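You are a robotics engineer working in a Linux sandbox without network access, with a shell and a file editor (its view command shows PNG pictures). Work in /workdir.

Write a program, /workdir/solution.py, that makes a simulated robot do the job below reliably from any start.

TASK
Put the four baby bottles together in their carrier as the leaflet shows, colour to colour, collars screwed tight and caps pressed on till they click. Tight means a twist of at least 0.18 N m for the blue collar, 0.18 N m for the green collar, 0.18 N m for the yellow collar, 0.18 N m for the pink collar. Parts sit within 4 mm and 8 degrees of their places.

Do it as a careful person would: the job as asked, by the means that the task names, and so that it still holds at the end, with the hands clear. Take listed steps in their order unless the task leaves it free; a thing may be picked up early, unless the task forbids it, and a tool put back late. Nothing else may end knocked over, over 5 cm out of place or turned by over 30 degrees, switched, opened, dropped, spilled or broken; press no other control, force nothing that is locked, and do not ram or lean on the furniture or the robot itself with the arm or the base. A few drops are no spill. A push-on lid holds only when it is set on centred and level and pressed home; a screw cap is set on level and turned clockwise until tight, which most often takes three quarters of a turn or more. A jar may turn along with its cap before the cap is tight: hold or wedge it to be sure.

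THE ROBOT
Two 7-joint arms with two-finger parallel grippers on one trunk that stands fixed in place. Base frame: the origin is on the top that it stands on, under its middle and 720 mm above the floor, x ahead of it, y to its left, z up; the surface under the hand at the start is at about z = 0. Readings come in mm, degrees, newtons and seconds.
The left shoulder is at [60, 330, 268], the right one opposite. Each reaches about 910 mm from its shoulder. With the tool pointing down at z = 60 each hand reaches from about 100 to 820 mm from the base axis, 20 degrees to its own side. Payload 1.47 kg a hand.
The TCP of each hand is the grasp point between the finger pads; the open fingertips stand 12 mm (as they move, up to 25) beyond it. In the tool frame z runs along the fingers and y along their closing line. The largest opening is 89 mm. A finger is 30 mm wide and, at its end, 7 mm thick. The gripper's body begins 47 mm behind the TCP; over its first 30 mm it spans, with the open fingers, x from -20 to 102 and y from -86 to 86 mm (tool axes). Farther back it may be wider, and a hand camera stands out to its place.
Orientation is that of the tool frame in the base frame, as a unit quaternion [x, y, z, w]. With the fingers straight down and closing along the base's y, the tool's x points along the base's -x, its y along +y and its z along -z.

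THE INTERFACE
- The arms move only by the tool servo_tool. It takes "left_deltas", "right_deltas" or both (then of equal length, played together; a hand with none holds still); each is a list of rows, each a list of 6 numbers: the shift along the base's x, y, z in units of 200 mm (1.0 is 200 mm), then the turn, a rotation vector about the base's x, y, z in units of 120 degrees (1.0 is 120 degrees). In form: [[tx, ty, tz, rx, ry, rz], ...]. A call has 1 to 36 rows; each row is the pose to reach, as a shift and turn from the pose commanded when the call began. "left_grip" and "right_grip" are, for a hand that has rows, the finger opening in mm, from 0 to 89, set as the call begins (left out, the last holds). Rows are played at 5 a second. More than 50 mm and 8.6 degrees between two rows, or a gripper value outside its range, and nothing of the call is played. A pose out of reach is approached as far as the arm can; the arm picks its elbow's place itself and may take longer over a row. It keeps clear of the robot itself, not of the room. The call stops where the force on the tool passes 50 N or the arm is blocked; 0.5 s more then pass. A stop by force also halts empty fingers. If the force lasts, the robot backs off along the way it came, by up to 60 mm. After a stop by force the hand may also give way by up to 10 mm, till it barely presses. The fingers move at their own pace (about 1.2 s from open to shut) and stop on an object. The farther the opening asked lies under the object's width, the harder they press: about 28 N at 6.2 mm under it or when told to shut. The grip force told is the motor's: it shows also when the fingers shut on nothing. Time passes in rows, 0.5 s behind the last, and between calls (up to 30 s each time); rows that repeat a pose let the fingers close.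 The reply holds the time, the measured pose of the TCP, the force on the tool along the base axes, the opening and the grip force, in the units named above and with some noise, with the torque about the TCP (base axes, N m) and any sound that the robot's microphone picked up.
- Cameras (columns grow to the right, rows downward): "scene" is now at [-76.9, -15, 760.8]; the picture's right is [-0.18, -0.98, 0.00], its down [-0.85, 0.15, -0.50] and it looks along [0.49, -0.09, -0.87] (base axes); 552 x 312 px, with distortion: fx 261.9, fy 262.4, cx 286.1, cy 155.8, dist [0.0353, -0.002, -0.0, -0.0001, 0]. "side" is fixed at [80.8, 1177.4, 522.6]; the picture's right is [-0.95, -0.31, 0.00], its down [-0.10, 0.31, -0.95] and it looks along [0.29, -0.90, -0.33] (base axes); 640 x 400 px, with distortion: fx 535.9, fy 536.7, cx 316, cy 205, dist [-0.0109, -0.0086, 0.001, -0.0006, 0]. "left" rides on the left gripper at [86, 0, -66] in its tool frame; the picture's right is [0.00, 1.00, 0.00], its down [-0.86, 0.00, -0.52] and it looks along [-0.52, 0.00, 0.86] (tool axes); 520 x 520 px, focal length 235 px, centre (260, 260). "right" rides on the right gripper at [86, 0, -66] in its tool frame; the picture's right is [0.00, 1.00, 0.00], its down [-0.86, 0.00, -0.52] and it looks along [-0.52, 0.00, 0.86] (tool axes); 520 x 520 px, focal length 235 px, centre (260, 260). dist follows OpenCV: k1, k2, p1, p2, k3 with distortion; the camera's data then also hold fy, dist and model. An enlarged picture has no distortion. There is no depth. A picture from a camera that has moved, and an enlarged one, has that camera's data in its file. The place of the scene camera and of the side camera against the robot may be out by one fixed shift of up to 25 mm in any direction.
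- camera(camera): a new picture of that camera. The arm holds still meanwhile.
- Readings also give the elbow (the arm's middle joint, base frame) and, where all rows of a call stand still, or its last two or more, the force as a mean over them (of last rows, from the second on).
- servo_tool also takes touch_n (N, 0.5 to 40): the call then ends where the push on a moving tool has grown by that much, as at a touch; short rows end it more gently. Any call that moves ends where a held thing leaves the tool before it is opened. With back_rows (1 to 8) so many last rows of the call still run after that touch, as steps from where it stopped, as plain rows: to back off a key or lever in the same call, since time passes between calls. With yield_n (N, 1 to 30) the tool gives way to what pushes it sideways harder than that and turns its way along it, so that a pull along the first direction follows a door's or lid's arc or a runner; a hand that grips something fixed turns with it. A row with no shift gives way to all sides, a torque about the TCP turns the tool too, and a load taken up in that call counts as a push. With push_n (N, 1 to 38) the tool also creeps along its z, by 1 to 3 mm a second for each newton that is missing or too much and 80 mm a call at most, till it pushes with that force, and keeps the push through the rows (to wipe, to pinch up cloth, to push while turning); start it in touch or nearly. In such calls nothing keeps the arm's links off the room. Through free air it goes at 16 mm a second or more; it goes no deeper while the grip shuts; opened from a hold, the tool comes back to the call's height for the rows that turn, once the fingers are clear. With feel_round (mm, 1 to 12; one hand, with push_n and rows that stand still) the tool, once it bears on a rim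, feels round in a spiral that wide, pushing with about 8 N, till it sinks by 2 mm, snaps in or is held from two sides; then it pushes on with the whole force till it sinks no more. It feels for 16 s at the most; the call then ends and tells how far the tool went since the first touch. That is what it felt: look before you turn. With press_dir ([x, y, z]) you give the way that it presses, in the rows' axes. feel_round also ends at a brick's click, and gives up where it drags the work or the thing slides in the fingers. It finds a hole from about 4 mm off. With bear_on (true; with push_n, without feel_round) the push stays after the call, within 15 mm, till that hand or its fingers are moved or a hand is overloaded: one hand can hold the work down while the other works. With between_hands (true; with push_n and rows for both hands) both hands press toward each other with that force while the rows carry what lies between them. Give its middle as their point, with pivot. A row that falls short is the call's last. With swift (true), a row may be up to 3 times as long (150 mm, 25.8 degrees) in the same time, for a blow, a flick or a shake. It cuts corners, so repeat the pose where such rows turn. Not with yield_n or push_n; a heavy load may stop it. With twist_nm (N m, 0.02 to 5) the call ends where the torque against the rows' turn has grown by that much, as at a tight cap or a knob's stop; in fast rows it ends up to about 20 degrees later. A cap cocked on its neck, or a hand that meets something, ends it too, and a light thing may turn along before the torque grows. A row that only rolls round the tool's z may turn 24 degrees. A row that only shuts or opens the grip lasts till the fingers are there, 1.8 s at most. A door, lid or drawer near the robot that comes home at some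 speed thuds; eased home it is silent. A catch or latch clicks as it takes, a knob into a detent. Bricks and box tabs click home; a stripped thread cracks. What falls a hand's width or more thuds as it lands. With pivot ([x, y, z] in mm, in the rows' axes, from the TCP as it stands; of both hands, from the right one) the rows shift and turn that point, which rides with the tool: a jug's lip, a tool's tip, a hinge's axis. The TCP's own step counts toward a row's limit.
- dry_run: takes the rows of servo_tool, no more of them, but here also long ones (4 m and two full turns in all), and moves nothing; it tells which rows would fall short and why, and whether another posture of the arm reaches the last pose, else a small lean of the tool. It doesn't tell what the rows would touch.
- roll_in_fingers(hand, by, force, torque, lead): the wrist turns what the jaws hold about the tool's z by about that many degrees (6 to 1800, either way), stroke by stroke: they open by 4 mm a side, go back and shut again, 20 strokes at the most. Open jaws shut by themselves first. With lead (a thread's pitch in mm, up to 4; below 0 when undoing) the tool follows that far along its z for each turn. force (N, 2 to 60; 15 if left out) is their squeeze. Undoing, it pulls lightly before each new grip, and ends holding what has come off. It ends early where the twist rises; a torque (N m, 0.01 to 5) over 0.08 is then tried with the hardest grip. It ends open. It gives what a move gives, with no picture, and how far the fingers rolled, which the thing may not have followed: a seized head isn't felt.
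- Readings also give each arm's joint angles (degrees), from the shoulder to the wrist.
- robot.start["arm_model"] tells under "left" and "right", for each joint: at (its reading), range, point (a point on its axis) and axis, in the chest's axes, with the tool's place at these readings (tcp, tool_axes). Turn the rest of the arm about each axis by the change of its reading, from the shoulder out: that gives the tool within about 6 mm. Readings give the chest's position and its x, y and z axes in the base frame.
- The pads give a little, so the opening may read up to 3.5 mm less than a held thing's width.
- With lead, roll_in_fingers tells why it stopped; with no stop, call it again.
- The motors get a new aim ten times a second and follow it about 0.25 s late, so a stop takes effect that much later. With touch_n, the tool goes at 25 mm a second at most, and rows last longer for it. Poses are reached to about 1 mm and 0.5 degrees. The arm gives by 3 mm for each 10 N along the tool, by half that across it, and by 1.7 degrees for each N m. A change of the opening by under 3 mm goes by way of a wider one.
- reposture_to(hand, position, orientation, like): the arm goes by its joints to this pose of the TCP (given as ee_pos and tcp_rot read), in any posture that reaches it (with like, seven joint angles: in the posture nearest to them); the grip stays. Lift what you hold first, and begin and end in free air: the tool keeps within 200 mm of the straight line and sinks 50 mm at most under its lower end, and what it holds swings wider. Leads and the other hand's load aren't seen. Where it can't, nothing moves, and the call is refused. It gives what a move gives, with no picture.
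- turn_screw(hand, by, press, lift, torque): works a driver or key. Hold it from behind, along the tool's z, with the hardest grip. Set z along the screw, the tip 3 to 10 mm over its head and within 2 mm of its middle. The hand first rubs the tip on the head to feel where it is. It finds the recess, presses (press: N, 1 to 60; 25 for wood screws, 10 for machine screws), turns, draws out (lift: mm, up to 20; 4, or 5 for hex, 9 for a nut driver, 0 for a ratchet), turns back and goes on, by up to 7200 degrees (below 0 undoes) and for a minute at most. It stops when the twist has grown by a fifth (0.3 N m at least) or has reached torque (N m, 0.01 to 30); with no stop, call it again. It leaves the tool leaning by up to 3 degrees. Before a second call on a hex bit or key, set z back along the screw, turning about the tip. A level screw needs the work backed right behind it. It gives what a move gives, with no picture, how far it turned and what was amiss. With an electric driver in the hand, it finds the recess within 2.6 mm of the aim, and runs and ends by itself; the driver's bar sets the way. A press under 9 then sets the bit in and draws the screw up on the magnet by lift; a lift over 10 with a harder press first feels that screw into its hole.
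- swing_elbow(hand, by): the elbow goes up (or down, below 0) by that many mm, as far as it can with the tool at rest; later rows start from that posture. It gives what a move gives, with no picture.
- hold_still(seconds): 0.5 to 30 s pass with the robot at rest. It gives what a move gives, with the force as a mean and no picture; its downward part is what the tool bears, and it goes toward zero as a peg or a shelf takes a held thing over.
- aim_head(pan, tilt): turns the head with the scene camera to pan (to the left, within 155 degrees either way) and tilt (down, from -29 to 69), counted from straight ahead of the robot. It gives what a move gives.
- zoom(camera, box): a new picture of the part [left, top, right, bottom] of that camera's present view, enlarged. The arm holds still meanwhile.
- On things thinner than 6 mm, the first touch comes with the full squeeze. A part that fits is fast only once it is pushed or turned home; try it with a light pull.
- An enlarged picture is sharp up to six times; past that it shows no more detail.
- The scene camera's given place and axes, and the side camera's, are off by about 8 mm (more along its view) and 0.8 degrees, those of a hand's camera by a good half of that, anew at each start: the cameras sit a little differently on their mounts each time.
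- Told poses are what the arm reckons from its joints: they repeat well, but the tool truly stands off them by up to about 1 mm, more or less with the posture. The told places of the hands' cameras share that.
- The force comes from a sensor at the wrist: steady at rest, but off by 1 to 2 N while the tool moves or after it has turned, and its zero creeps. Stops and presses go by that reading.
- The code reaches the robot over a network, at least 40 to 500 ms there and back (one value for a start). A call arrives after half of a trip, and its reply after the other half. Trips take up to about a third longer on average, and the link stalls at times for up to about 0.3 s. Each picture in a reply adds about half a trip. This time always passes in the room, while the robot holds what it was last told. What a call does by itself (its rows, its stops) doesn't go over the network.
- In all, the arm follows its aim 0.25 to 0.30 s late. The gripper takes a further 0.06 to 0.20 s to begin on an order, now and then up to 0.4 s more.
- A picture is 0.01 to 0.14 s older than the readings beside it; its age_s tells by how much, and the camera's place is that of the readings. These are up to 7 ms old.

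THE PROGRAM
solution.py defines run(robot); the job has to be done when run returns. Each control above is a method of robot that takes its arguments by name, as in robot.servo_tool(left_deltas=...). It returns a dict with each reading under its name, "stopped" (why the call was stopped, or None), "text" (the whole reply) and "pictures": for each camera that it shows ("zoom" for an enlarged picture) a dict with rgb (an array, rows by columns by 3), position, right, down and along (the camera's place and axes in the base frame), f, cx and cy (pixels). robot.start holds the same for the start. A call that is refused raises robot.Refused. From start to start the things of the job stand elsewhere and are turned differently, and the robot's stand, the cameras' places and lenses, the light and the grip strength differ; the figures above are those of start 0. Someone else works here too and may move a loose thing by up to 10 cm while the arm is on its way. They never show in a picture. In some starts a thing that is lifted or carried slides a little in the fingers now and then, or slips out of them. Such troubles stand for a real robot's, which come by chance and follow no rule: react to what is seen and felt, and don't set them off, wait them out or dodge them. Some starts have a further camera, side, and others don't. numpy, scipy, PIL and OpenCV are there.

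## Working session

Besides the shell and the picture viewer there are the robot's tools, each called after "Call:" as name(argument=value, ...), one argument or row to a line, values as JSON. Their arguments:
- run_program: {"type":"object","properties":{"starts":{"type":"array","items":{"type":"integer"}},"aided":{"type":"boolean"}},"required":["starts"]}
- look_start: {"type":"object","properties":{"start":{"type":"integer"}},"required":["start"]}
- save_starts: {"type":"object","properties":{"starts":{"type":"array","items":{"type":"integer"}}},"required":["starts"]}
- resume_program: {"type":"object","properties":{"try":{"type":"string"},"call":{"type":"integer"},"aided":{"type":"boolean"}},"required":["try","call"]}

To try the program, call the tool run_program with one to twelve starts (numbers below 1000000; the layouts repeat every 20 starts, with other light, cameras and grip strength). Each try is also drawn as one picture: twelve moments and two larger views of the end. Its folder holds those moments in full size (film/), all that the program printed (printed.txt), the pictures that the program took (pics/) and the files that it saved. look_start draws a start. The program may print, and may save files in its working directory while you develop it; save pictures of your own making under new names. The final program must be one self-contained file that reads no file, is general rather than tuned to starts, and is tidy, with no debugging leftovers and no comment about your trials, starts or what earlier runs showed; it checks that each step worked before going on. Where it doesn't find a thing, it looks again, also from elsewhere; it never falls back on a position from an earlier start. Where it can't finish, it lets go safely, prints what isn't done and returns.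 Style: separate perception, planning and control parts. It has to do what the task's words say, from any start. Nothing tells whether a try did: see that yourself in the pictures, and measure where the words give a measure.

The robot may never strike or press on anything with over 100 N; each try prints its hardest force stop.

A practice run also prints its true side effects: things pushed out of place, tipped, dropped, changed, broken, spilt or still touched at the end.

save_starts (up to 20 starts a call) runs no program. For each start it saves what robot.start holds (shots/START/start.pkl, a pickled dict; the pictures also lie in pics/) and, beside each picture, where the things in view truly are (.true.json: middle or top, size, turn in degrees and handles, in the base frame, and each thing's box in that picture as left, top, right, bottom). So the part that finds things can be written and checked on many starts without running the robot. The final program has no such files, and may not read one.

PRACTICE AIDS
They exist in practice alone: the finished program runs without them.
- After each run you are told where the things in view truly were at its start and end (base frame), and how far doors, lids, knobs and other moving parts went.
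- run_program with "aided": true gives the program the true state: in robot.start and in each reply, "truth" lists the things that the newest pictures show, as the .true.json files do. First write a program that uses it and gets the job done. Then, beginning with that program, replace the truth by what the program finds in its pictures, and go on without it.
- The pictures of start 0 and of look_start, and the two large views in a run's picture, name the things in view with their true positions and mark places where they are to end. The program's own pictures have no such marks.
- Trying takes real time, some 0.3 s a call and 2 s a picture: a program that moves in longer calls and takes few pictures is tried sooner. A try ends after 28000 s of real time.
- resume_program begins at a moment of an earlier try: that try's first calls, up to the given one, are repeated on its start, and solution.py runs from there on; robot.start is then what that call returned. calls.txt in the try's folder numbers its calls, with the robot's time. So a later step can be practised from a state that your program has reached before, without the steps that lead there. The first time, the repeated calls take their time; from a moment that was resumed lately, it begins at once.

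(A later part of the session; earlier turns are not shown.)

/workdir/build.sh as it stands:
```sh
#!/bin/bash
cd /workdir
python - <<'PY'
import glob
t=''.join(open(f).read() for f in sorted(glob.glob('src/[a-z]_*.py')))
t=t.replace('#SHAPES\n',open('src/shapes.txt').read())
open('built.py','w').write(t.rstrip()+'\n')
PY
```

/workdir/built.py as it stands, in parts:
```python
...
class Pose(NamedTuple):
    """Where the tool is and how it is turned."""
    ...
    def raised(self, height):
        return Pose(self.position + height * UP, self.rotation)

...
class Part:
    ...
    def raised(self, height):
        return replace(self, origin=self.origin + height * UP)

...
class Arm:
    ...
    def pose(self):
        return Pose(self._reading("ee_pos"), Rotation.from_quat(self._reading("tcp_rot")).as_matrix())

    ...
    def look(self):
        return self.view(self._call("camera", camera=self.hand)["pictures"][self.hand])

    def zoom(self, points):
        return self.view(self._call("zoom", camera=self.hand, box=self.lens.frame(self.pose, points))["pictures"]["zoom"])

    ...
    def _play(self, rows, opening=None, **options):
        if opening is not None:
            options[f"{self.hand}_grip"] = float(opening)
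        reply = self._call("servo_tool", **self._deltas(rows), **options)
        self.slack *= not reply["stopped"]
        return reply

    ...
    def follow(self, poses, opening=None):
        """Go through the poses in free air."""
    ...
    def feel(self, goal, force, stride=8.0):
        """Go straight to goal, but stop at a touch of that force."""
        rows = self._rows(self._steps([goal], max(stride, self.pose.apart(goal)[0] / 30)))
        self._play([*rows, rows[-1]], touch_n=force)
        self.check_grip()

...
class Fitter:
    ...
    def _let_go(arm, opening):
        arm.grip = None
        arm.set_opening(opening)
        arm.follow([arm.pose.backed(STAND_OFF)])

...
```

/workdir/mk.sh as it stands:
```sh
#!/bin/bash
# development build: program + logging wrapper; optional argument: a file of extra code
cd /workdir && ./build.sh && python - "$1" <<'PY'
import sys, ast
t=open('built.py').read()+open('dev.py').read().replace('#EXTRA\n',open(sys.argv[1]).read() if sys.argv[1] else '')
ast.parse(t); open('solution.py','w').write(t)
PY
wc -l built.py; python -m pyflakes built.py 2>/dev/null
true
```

View /workdir/view/b.png

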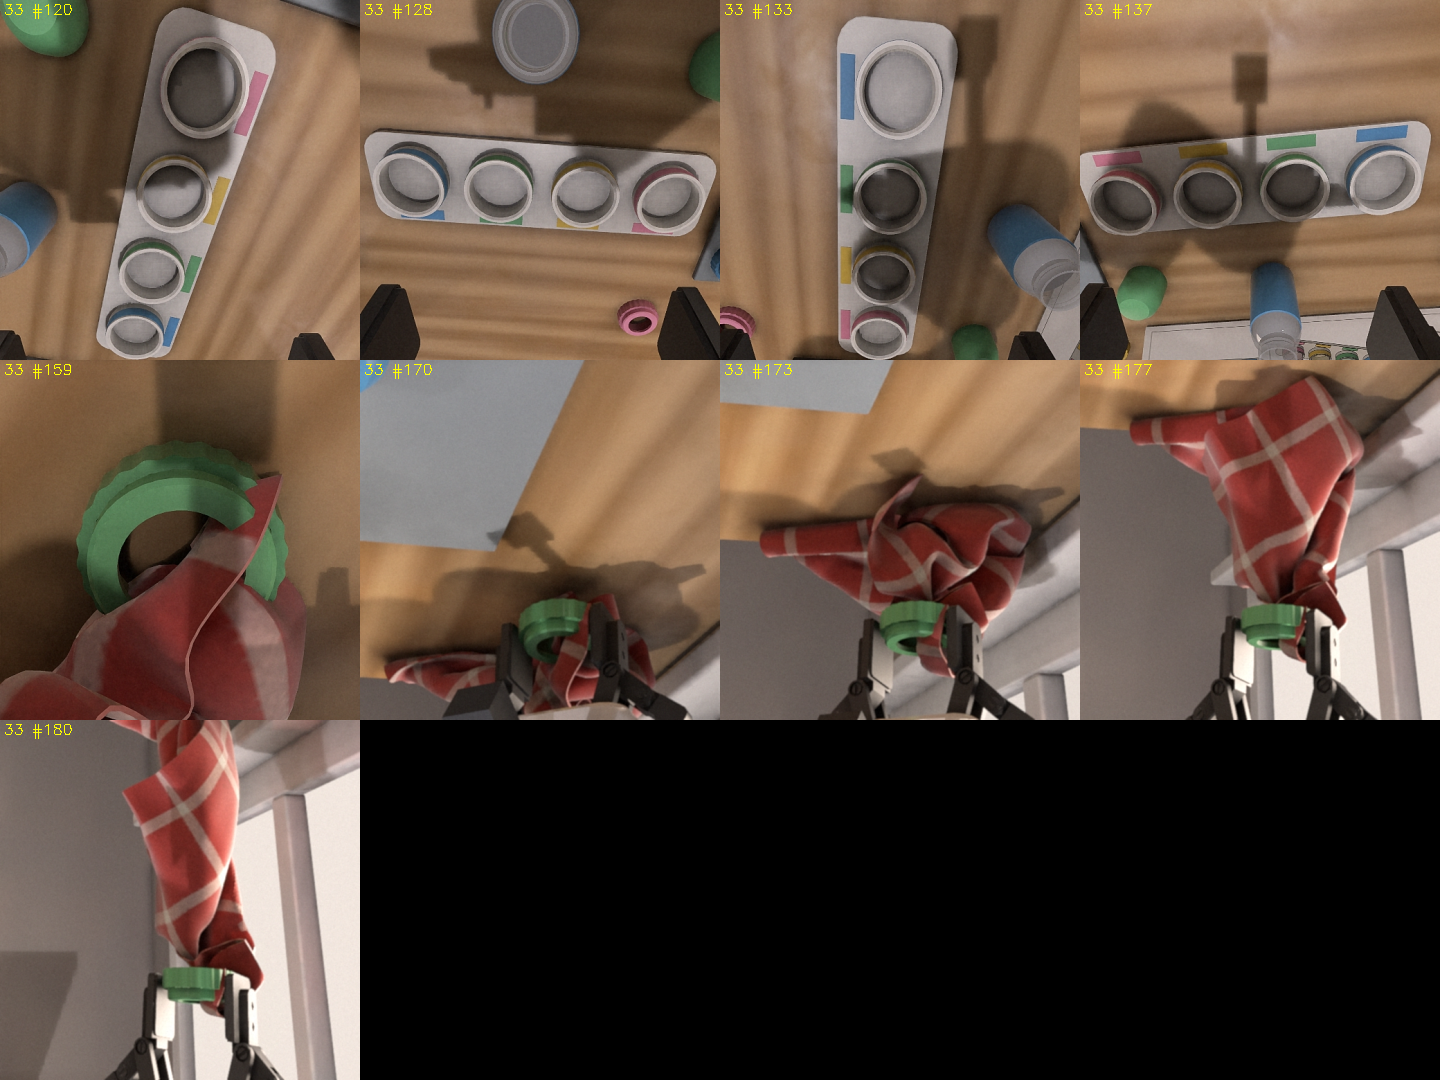

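View /workdir/view/a.png

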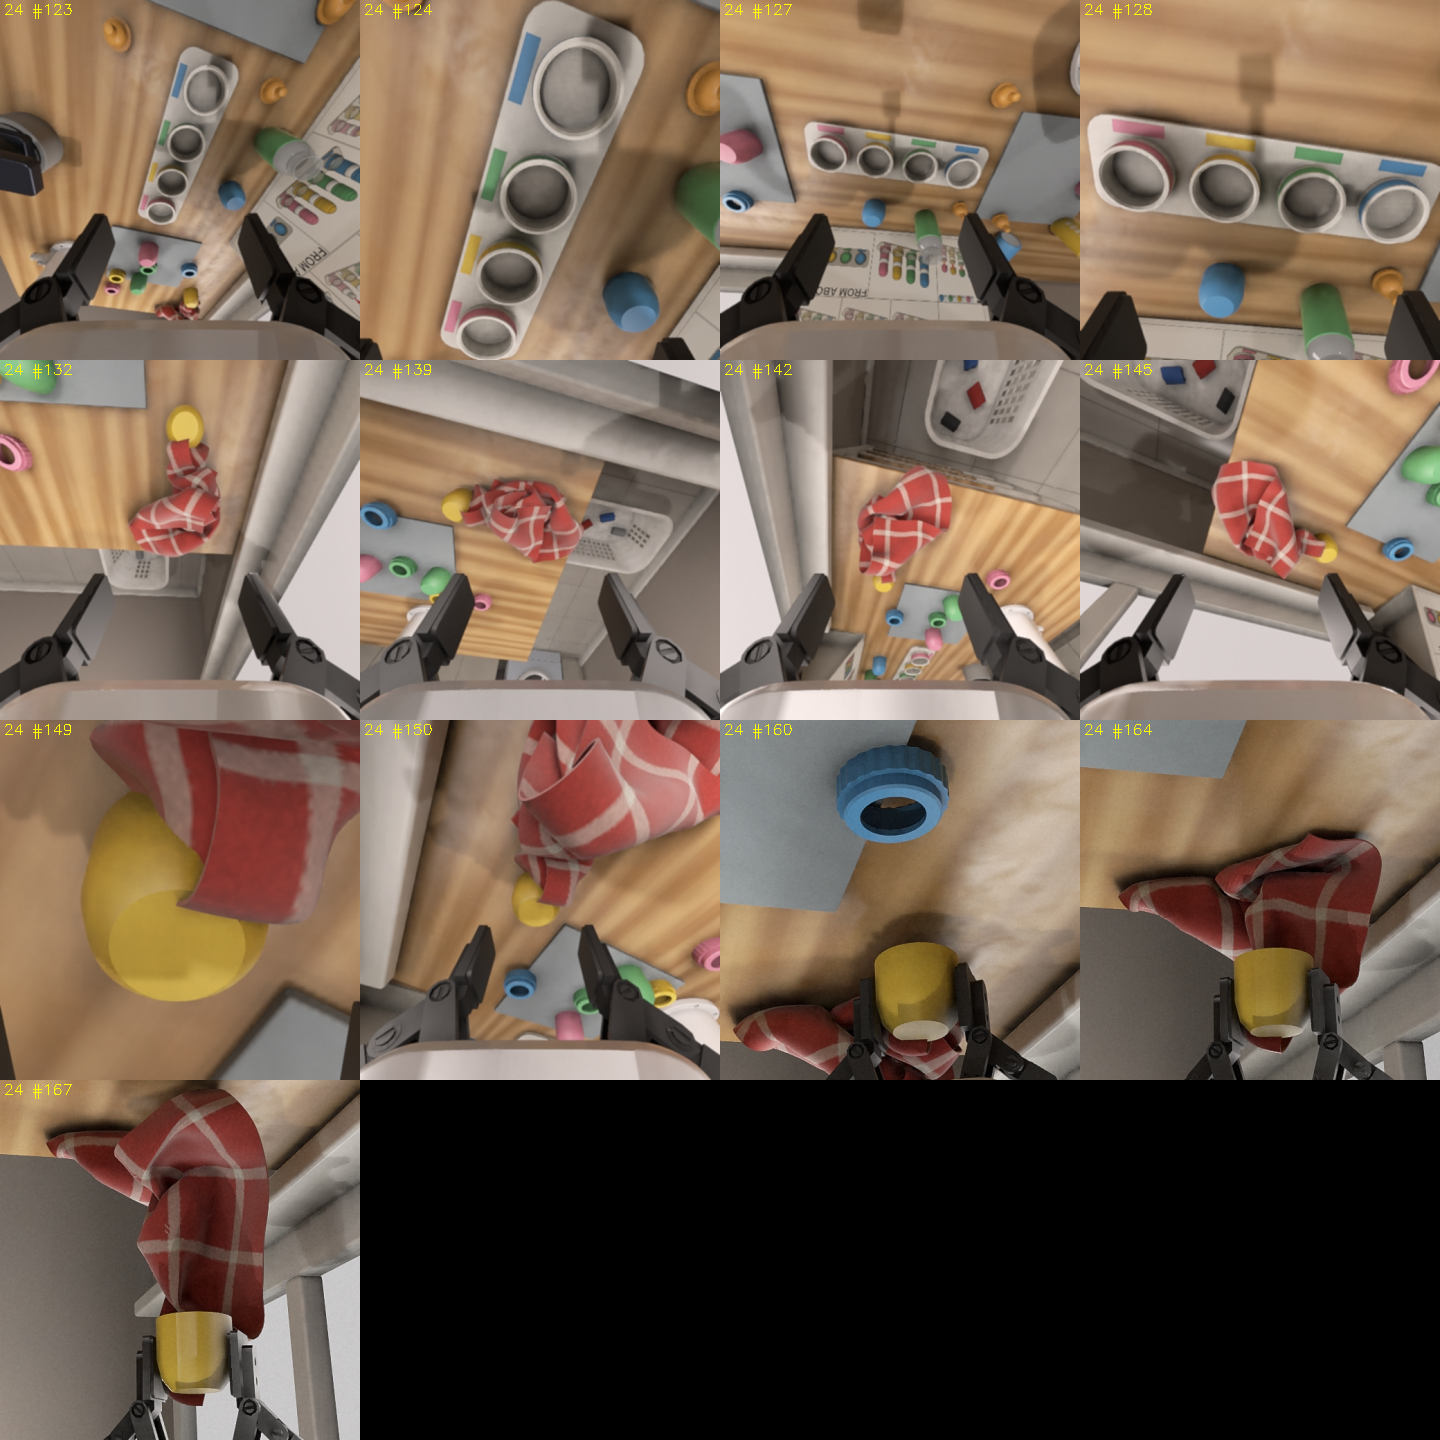

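```bash
cd /workdir && for r in 021 022 023 024; do echo == $r; grep -c . runs/${r}_start33/log.txt; grep -E "push_n|NOW|toward" runs/${r}_start33/log.txt | sed 's/ q \[[^]]*\]//; s/  */ /g' | cut -c1-150 | head -16; done; ls runs/021_start33/pics runs/022_start33/pics | tail -40 | tr '\n' ' '
```

```text
== 021
23
#144 [231] toward [ 0.4 -0.9 0. ] [ 553.5 -483.7 25. ]
#150 [243] r 3 {'push_n': 15} [ 555.2 -484.2 32.5] [-154. -8. 0.] F [-2.2, -0.6, 12.2] Mz 0.0 w 0.0 
#151 [246] r 5 {'push_n': 15, 'right_grip': 35.0} [ 555.6 -484.9 25. ] [-154. -7. 0.] F [-0.5, -2.0, 11.8] Mz 0.0 w 37.6 
#153 [253] r 5 {'push_n': 15, 'right_grip': 60.0} [ 553.7 -482.9 19.7] [-155. -8. -0.] F [0.4, -0.7, 4.7] Mz -0.01 w 62.5 
#155 [255] r 5 {'push_n': 15, 'right_grip': 75.0} [ 554.5 -482. 12.4] [-155. -8. 1.] F [1.0, -1.7, 8.5] Mz -0.01 w 78.1 
#157 [263] r 5 {'push_n': 15, 'right_grip': 89.0} [ 553.8 -481.1 9.1] [-155. -7. 0.] F [0.7, -0.3, 5.3] Mz 0.01 w 90.9 
== 022
27
== 023
47
== 024
154
#195 [349] r 8 {'push_n': 7, 'right_grip': 0.0} [ 412.4 -308.7 32.2] [-176. 0. -0.] F [-3.7, -0.6, 8.5] Mz 0.01 w 0.0 
#216 [393] r 8 {'push_n': 7, 'right_grip': 0.0} [ 437.6 -324.8 37.1] [151. 0. 0.] F [-0.7, -0.1, 8.2] Mz 0.01 w 5.3 
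#238 [445] r 8 {'push_n': 7, 'right_grip': 0.0} [ 622.9 -588.2 31.7] [21. -0. -0.] F [0.8, 0.8, 7.1] Mz 0.02 w 6.4 
#259 [499] r 8 {'push_n': 7, 'right_grip': 0.0} [ 410. -529.6 26.7] [151. -0. 1.] F [1.2, 0.2, 5.8] Mz 0.02 w 3.3 
#280 [542] r 8 {'push_n': 7, 'right_grip': 0.0} [ 574.2 -658.2 30.1] [147. -0. 1.] F [-0.2, -0.9, 6.5] Mz -0.01 w 2.9 
runs/021_start33/pics: 177_zoom.json 177_zoom.png 178_zoom.json 178_zoom.png 181_zoom.json 181_zoom.png 183_zoom.json 183_zoom.png 186_zoom.json 186_zoom.png 188_zoom.json 188_zoom.png 189_zoom.json 189_zoom.png 191_zoom.json 191_zoom.png 194_zoom.json 194_zoom.png 195_right.json 195_right.png  runs/022_start33/pics: 173_left.json 173_left.png 176_left.json 176_left.png 179_left.json 179_left.png 183_left.json 183_left.png 186_left.json 186_left.png 189_left.json 189_left.png 190_right.json 190_right.png 
```

```bash
cd /workdir && for r in 025 026 027; do echo == $r; grep -E "push_n|touch_n|NOW|toward" runs/${r}_start33/log.txt | sed 's/ q \[[^]]*\]//; s/  */ /g' | cut -c1-150 | head -16; done; ./pw 025_start33 0 999 zoom
```

```text
== 025
#142 [228] r 5 {'touch_n': 3} [ 534. -444.2 28.2] [-51. -0. -9.] F [0.0, -0.1, 1.3] Mz -0.01 w 49.9 stopped in row 5: touch
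#144 [231] toward [ 0.4 -0.9 0. ] [ 552.6 -481.9 25. ]
#147 [239] r 10 {'touch_n': 4} [ 552.8 -482.2 37.9] [-154. -13. 0.] F [0.2, -0.4, 1.4] Mz 0.01 w 0.0 stopped in row 8: touch
#148 [241] r 3 {'push_n': 6} [ 552.5 -481.2 36.3] [-154. -13. 0.] F [0.2, -0.9, 3.6] Mz 0.01 w 0.0 
#150 [245] r 7 {'push_n': 6, 'right_grip': 45.0} [ 552.6 -480.9 33.3] [-154. -13. 0.] F [0.0, -1.2, 5.3] Mz 0.01 w 45.5 
#151 [248] r 7 {'push_n': 6, 'right_grip': 89.0} [ 552.1 -479.6 25.7] [-154. -13. 0.] F [0.1, -0.8, 4.0] Mz 0.0 w 89.5 
#154 [251] r 6 {'push_n': 6} [ 565.7 -503.8 23.5] [-154. -13. 0.] F [-0.8, 1.4, 7.5] Mz 0.01 w 88.9 
#156 [252] NOW [544.0, -465.0, 14.0] 8
#156 [252] toward [ 0.4 -0.9 0. ] [ 561.2 -500.7 25. ]
#159 [258] r 10 {'touch_n': 4} [ 562.5 -500.7 38.2] [-154. -13. -0.] F [0.1, -0.3, 1.5] Mz -0.02 w 0.0 stopped in row 8: touch
#160 [259] r 3 {'push_n': 6} [ 562.2 -500.2 36.6] [-154. -13. 0.] F [0.4, -0.8, 3.8] Mz -0.01 w 0.0 
#162 [264] r 7 {'push_n': 6, 'right_grip': 45.0} [ 561.4 -499.3 32.8] [-154. -13. -0.] F [0.2, -0.3, 4.5] Mz 0.01 w 45.1 
#163 [267] r 7 {'push_n': 6, 'right_grip': 89.0} [ 560.9 -498. 25.4] [-154. -13. 0.] F [0.2, -0.4, 3.4] Mz 0.01 w 89.1 
#166 [270] r 6 {'push_n': 6} [ 573.1 -522.9 20.7] [-154. -13. 0.] F [-0.3, 1.5, 5.7] Mz 0.0 w 88.0 
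#168 [271] NOW [575.0, -499.0, 16.0] 9
#168 [271] toward [ 0.4 -0.9 0. ] [ 592.2 -534.7 25. ]
== 026
#142 [228] r 5 {'touch_n': 3} [ 534. -444.2 28.2] [-51. -0. -9.] F [0.0, -0.1, 1.3] Mz -0.01 w 49.9 stopped in row 5: touch
#144 [231] toward [ 0.5 -0.9 0. ] [ 552.2 -478.7 25. ]
#147 [239] r 8 {'touch_n': 4} [ 551.9 -479. 38.7] [-153. -7. 0.] F [0.2, -0.4, 1.6] Mz 0.02 w 0.0 stopped in row 6: touch
#148 [240] r 3 {'push_n': 8} [ 553. -478.6 35.7] [-153. -7. 0.] F [0.5, -0.6, 4.3] Mz 0.01 w 0.0 
#150 [243] r 5 {'push_n': 8, 'right_grip': 30.0} [ 546.3 -465.5 34.3] [-153. -7. 0.] F [-0.1, -1.1, 5.0] Mz 0.02 w 30.4 
#151 [245] r 5 {'push_n': 8, 'right_grip': 60.0} [ 539. -451.9 30.6] [-153. -7. 0.] F [0.5, -0.9, 5.8] Mz 0.0 w 61.2 
#153 [247] r 5 {'push_n': 8, 'right_grip': 89.0} [ 531.6 -438.1 26.1] [-153. -7. 0.] F [-0.2, -0.2, 3.9] Mz 0.0 w 89.5 
#157 [250] NOW [512.0, -409.0, 11.0] 4
#157 [250] toward [ 0.5 -0.9 0. ] [ 528.7 -441.6 25. ]
#160 [255] r 8 {'touch_n': 4} [ 529. -442.3 38.1] [-153. -7. -0.] F [0.1, 0.0, 1.0] Mz -0.01 w 0.0 stopped in row 6: touch
#161 [257] r 3 {'push_n': 8} [ 528.9 -441.8 33.8] [-153. -7. -0.] F [-0.2, -1.5, 5.4] Mz 0.01 w 0.0 
#163 [259] r 5 {'push_n': 8, 'right_grip': 30.0} [ 521.9 -427.5 31.4] [-153. -7. 0.] F [0.4, -0.9, 4.0] Mz 0.0 w 30.8 
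#164 [262] r 5 {'push_n': 8, 'right_grip': 60.0} [ 514.8 -414. 26. ] [-153. -7. 0.] F [-0.4, -0.6, 3.9] Mz 0.02 w 60.7 
#166 [264] r 5 {'push_n': 8, 'right_grip': 89.0} [ 507.4 -400.2 20.8] [-153. -7. 0.] F [-0.1, -0.9, 3.1] Mz 0.01 w 89.5 
#170 [267] NOW [530.0, -372.0, 13.0] 8
== 027
#143 [229] r 4 {'touch_n': 3} [ 601.8 -452.3 28.1] [-51. -0. -9.] F [0.1, -0.1, 0.7] Mz -0.02 w 49.9 stopped in row 4: touch
['33 #178', '33 #181', '33 #182', '33 #186', '33 #191', '33 #195', '33 #196', '33 #199', '33 #205', '33 #209', '33 #210', '33 #213']
```

View /workdir/view/a.png

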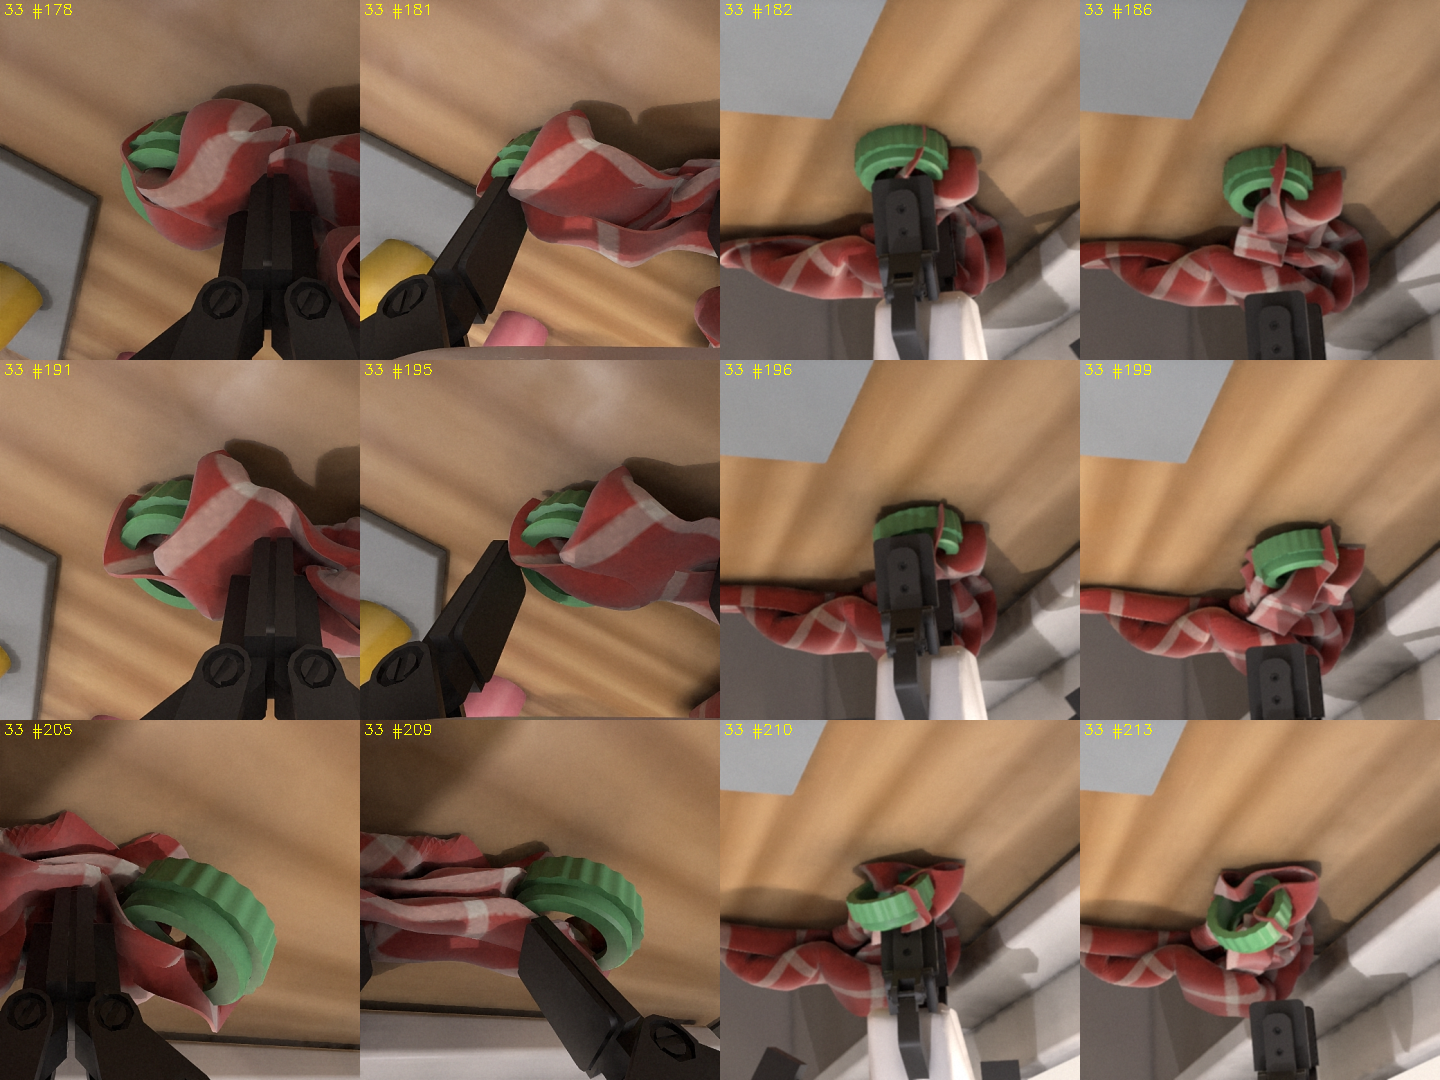

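```bash
cd /workdir && ./pw 026_start33 0 999 zoom
```

```text
['33 #178', '33 #181', '33 #183', '33 #184', '33 #187', '33 #192', '33 #195', '33 #198', '33 #199', '33 #201']
```

View /workdir/view/a.png

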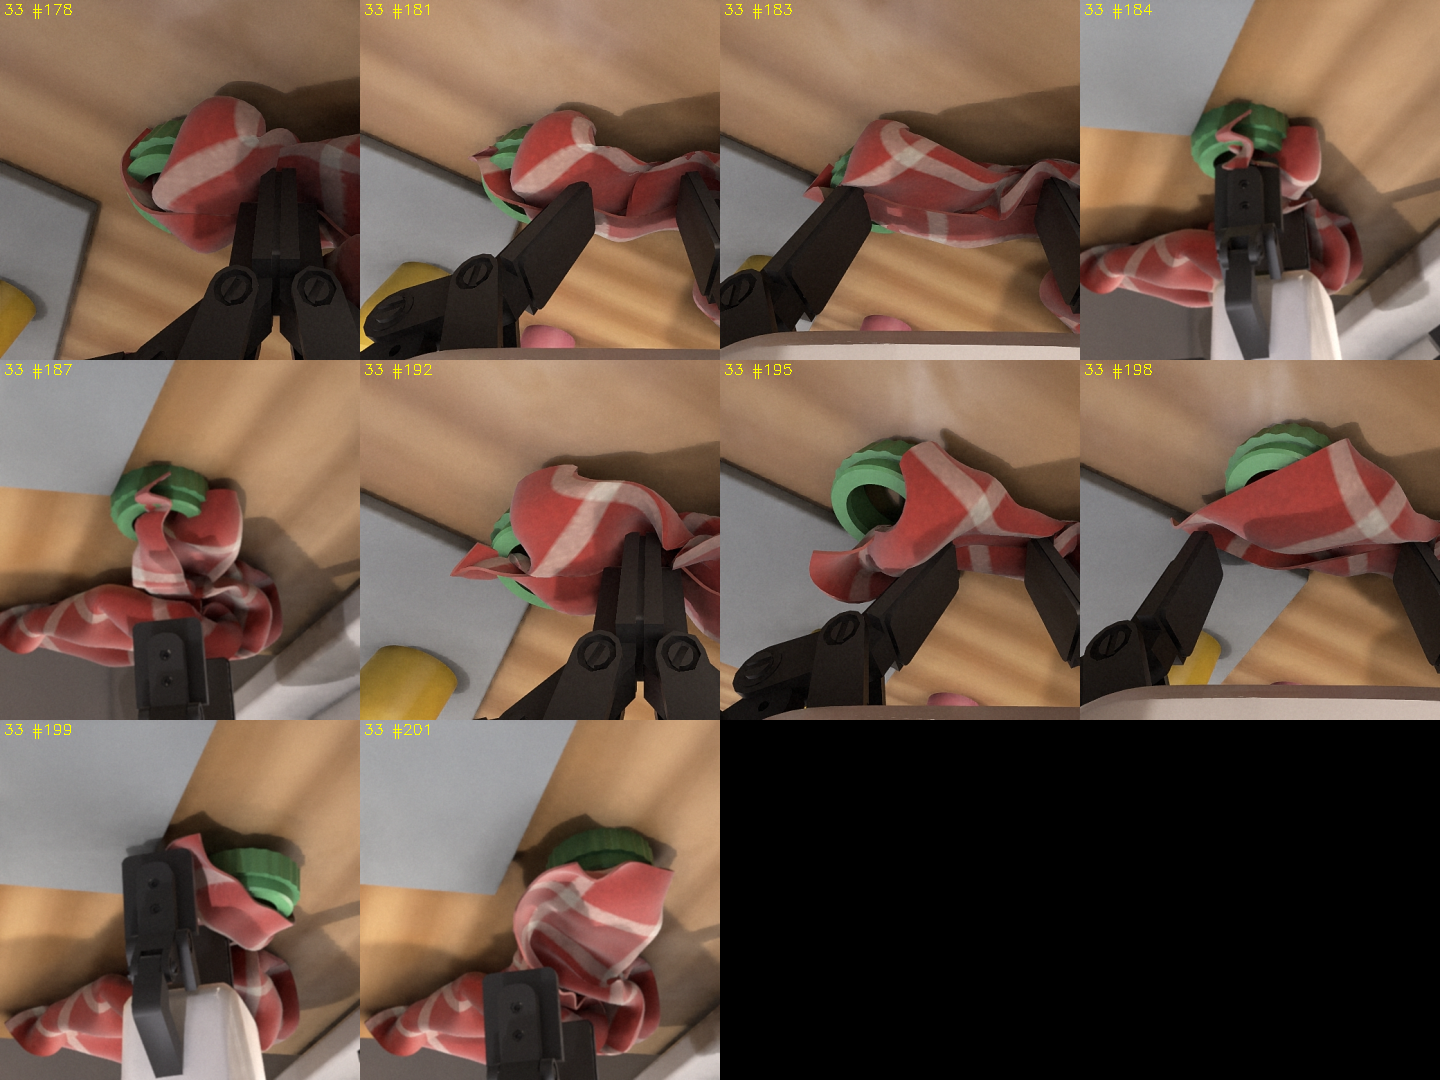

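```bash
cd /workdir && ls runs/024_start33 runs/024_start33/film; cat runs/024_start33/printed.txt; grep trace_towel runs/024_start33/log.txt; cat exp/hull.py; ls runs/024_start33/pics | grep png | tr '\n' ' '; ls runs/020_start33/pics | grep png | sort -n | tail -22 | tr '\n' ' '
```

```text
runs/024_start33:
calls.txt
film
film.png
fits.pkl
log.txt
pics
printed.txt
solution.py

runs/024_start33/film:
00_220s.png
01_245s.png
02_258s.png
03_289s.png
04_328s.png
05_346s.png
06_389s.png
07_409s.png
08_458s.png
09_510s.png
10_538s.png
11_598s.png
calls 302 pics 29 clock 598 real 981 cpu 41 MB 161 cpus 2
#191 [336] trace_towel -> 4 views, middle [ 496.8 -391.1    0. ] cells 1761 touching []
#212 [379] trace_towel -> 4 views, middle [ 497.7 -396.     0. ] cells 1677 touching []
#233 [422] trace_towel -> 4 views, middle [ 591.1 -586.7    0. ] cells 1132 touching []
#255 [485] trace_towel -> 4 views, middle [ 504.7 -551.     0. ] cells 1383 touching []
#276 [527] trace_towel -> 4 views, middle [ 560.4 -591.6    0. ] cells 1047 touching []
#300 [592] trace_towel -> 4 views, middle [ 537.1 -585.7    0. ] cells 1172 touching []
import sys,re,glob,os,json; sys.path.insert(0,'/workdir')
import numpy as np, cv2, built as B
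from PIL import Image
def pics(run):
    P=[(int(m[1]),int(m[2])) for l in open(run+'/log.txt') if (m:=re.match(r'#(\d+) \[\d+\]   (?:zoom|camera) (\d+)',l))]
    have=sorted((int(os.path.basename(f).split('_')[0]),f) for f in glob.glob(run+'/pics/*.png')); have=[h for h in have if h[0]>0]
    return [(n,have[k-1][1]) for n,k in P if k<=len(have)]
def load(f):
    p=json.load(open(f[:-4]+'.json')); p['rgb']=np.array(Image.open(f).convert('RGB')); return p
def views(files):
    P=[load(f) for f in files]; V=[]
    d=np.array([[0,1,0],[-0.857,0,-0.515],[-0.515,0,0.857]]).T
    for p in P:
        R=B.camera_axes(p)@B.Rotation.from_matrix(d).as_matrix().T; tool=B.Pose(np.array(p['position'])-R@[86,0,-66],R)
        lens=B.Lens(p,tool); lens.wood=B.wood_tone(P); V.append(B.View(p,lens,tool.position,88))
    return V
def hull(V,c):
    g=np.stack(np.meshgrid(np.arange(c[0]-220,c[0]+220,4.),np.arange(c[1]-160,c[1]+260,4.),np.arange(2,90,4.),indexing='ij'),-1)
    pts=g.reshape(-1,g.shape[2],3); ok=np.ones(pts.shape[:2],bool); n=np.zeros(pts.shape[:2])
    for v in V:
        s=v.sees(pts); ok&=~s|v.shows_cloth(pts); n+=s
    ok&=n>=3
    return pts[ok], ok.reshape(g.shape[:3]).sum(2)
if __name__=='__main__':
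    out=[]
    for run,upto in (('020_start33',130),('024_start33',191),('024_start33',233),('024_start33',300),('019_start22',140),('019_start22',999)):
        a=[f for n,f in pics('/workdir/runs/'+run) if n<=upto and 'right' in f]
        if upto==999:
            last=[int(re.match(r'#(\d+)',l)[1]) for l in open(f'/workdir/runs/{run}/log.txt') if 'trace_towel' in l]; a=[f for n,f in pics('/workdir/runs/'+run) if n<=last[-1] and 'right' in f]
        if upto==140:
            last=[int(re.match(r'#(\d+)',l)[1]) for l in open(f'/workdir/runs/{run}/log.txt') if 'trace_towel' in l]; a=[f for n,f in pics('/workdir/runs/'+run) if n<=last[0] and 'right' in f]
        p,h=hull(views(a[-4:]),(520,-560)); print(run,upto,p.mean(0).round(),'box',((p.min(0)+p.max(0))/2).round(),'vol',len(p)*64e-3)
        out.append(cv2.resize(cv2.applyColorMap(np.uint8(h[::-1,::-1]*12),cv2.COLORMAP_JET),None,fx=2,fy=2))
    cv2.imwrite('/workdir/view/a.png',np.hstack(out))
178_left.png 186_left.png 195_left.png 203_left.png 209_zoom.png 216_right.png 220_right.png 223_right.png 226_right.png 240_right.png 243_right.png 246_right.png 249_right.png 262_right.png 266_right.png 269_right.png 272_right.png 287_right.png 290_right.png 293_right.png 297_right.png 310_right.png 313_right.png 316_right.png 319_right.png 332_right.png 335_right.png 342_right.png 345_right.png 128_zoom.png 132_right.png 133_zoom.png 136_right.png 137_zoom.png 141_right.png 144_right.png 147_right.png 154_right.png 159_zoom.png 160_right.png 170_zoom.png 173_zoom.png 177_zoom.png 180_zoom.png 184_zoom.png 189_zoom.png 195_zoom.png 201_zoom.png 207_zoom.png 211_zoom.png 215_zoom.png 
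```

```bash
cd /workdir && cat exp/e14.py; cat > exp/e15.py <<'EOF'
_RESUME = "/workdir/runs/020_start33/state_141.pkl"
def _experiment(fitter):
    arm, left = fitter.mover.arms["right"], fitter.mover.arms["left"]
    p0 = arm.pose; foot = p0.position * [1, 1, 0]
    def see(): left.zoom(np.array([foot + d for d in ([110, 0, 0], [-110, 0, 0], [0, 0, 120], [0, 70, 0], [0, -150, 0])]))
    see()
    top = Pose(p0.position + [0, -20, 25], p0.rotation)
    arm.follow([top]); see()
    # wiggles: tilts about the part, then shakes
    for axis, amp in (([0, 0, 1], 50), ([1, 0, 0], 25), ([0, 1, 0], 25)):
        s = amp * np.sin(np.linspace(0, 4 * np.pi, 33))[1:]
        r = arm._play([np.r_[0, 0, 0, np.array(axis) * a] for a in s] + [np.zeros(6)], swift=True); see()
    for k in range(3):
        r = arm._play([np.r_[0, 25 * (i % 2), 50 * (i % 2), 0, 0, 0] for i in np.repeat(np.arange(1, 17), 2)] + [np.zeros(6)], swift=True); see()
    arm.follow([Pose(p0.position + [-100, -30, 25], p0.rotation)]); see()
    arm.feel(arm.pose.raised(-55), 3); fitter._let_go(arm, 63); see()
    left.look()
EOF
./mk.sh exp/e15.py
```

```text
_RESUME = "/workdir/runs/020_start33/state_141.pkl"
def _experiment(fitter):
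    arm, left = fitter.mover.arms["right"], fitter.mover.arms["left"]
    foot = arm.pose.position * [1, 1, 0]
    arm.follow([Pose(arm.pose.position + [30, 0, -12], arm.pose.rotation), Pose(arm.pose.position + [68, -8, -12], arm.pose.rotation)])
    arm.feel(arm.pose.raised(-16), 3)
    fitter._let_go(arm, 63)
    left.zoom(np.array([foot + d for d in ([130, 0, 0], [-130, -50, 0], [0, 0, 70], [0, 90, 0])]))
2351 built.py
```

Call:
resume_program(
  try="020_start33",
  call=141,
)

```text
start 33: the program ran to its end; ended at 287 s after 22 calls; force stops 0; side effects: none; picture: runs/028_start33/film.png
truly, at the start (base frame, mm): bottle carrier middle [359.0, 13.0, 15.0], turned -90.0 degrees; blue baby bottle middle [486.0, 24.0, 55.0], turned 62.0 degrees; rubber teat middle [366.0, 336.0, 30.0], turned 91.0 degrees; green baby bottle middle [438.0, 398.0, 63.0], turned 9.0 degrees; rubber teat middle [482.0, 320.0, 30.0], turned -94.0 degrees; yellow baby bottle middle [631.0, 323.0, 55.0], turned -98.0 degrees; rubber teat middle [282.0, 417.0, 30.0], turned 91.0 degrees; pink baby bottle middle [365.0, 419.0, 63.0], turned -89.0 degrees; rubber teat middle [185.0, 368.0, 22.0], turned 7.0 degrees; blue collar middle [287.0, -207.0, 18.0], turned 90.0 degrees; blue bottle cap middle [385.0, -214.0, 31.0], turned -39.0 degrees; green collar middle [535.0, -447.0, 13.0], turned -136.0 degrees; green bottle cap middle [476.0, -127.0, 23.0], turned -149.0 degrees; yellow collar middle [581.0, -205.0, 10.0], turned -125.0 degrees; yellow bottle cap middle [369.0, -365.0, 31.0], turned -72.0 degrees; pink collar middle [187.0, -120.0, 10.0], turned -113.0 degrees
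truly, at the end (base frame, mm): bottle carrier middle [359.0, 13.0, 15.0], turned -90.0 degrees; blue baby bottle middle [486.0, 24.0, 55.0], turned 62.0 degrees; rubber teat middle [366.0, 336.0, 30.0], turned 91.0 degrees; green baby bottle middle [438.0, 398.0, 63.0], turned 9.0 degrees; rubber teat middle [482.0, 320.0, 30.0], turned -94.0 degrees; yellow baby bottle middle [631.0, 323.0, 55.0], turned -98.0 degrees; rubber teat middle [282.0, 417.0, 30.0], turned 91.0 degrees; pink baby bottle middle [365.0, 419.0, 63.0], turned -89.0 degrees; rubber teat middle [185.0, 368.0, 22.0], turned 7.0 degrees; blue collar middle [287.0, -207.0, 18.0], turned 90.0 degrees; blue bottle cap middle [385.0, -214.0, 31.0], turned -39.0 degrees; green collar middle [441.0, -473.0, 14.0], turned -130.0 degrees; green bottle cap middle [476.0, -127.0, 23.0], turned -149.0 degrees; yellow collar middle [581.0, -205.0, 10.0], turned -125.0 degrees; yellow bottle cap middle [369.0, -365.0, 31.0], turned -72.0 degrees; pink collar middle [187.0, -120.0, 10.0], turned -113.0 degrees
calls 163 pics 11 clock 286 real 404 cpu 1 MB 122 cpus 2
```

```bash
cd /workdir && ./pw 028_start33 0 999 - && grep -E "swift" runs/028_start33/log.txt | cut -c1-160
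```

```text
['33 #170', '33 #172', '33 #175', '33 #177', '33 #180', '33 #182', '33 #185', '33 #187', '33 #189', '33 #194', '33 #195']
#145 [236]    r 33 {'swift': True}  [ 533.7 -464.2   78.3] [-51.  -0.  -9.] F [0.0, 0.1, -0.2] Mz 0.01 w 49.3 q [ -55   18   41  128  -32   35 -120] 
#147 [244]    r 33 {'swift': True}  [ 534.8 -464.3   78.7] [-51.  -0.  -9.] F [0.2, -0.1, 0.0] Mz 0.0 w 49.3 q [ -52   17   38  128  -29   34 -122] 
#149 [252]    r 33 {'swift': True}  [ 533.7 -463.6   78.2] [-51.  -0.  -9.] F [-0.1, 0.2, -0.1] Mz 0.0 w 49.3 q [ -54   18   40  128  -31   34 -121] 
#151 [260]    r 33 {'swift': True}  [ 533.2 -463.8   78.4] [-51.  -0.  -9.] F [-0.1, 0.1, 0.1] Mz 0.01 w 49.3 q [ -57   18   42  128  -32   35 -120] 
#153 [268]    r 33 {'swift': True}  [ 533.2 -463.7   78.1] [-51.  -0.  -9.] F [0.0, 0.1, 0.1] Mz 0.01 w 49.3 q [ -58   19   44  128  -33   35 -119] 
#155 [276]    r 33 {'swift': True}  [ 533.4 -463.6   78.2] [-51.  -0.  -9.] F [0.0, 0.0, -0.1] Mz 0.01 w 48.8 q [ -60   20   46  128  -34   36 -118] 
```

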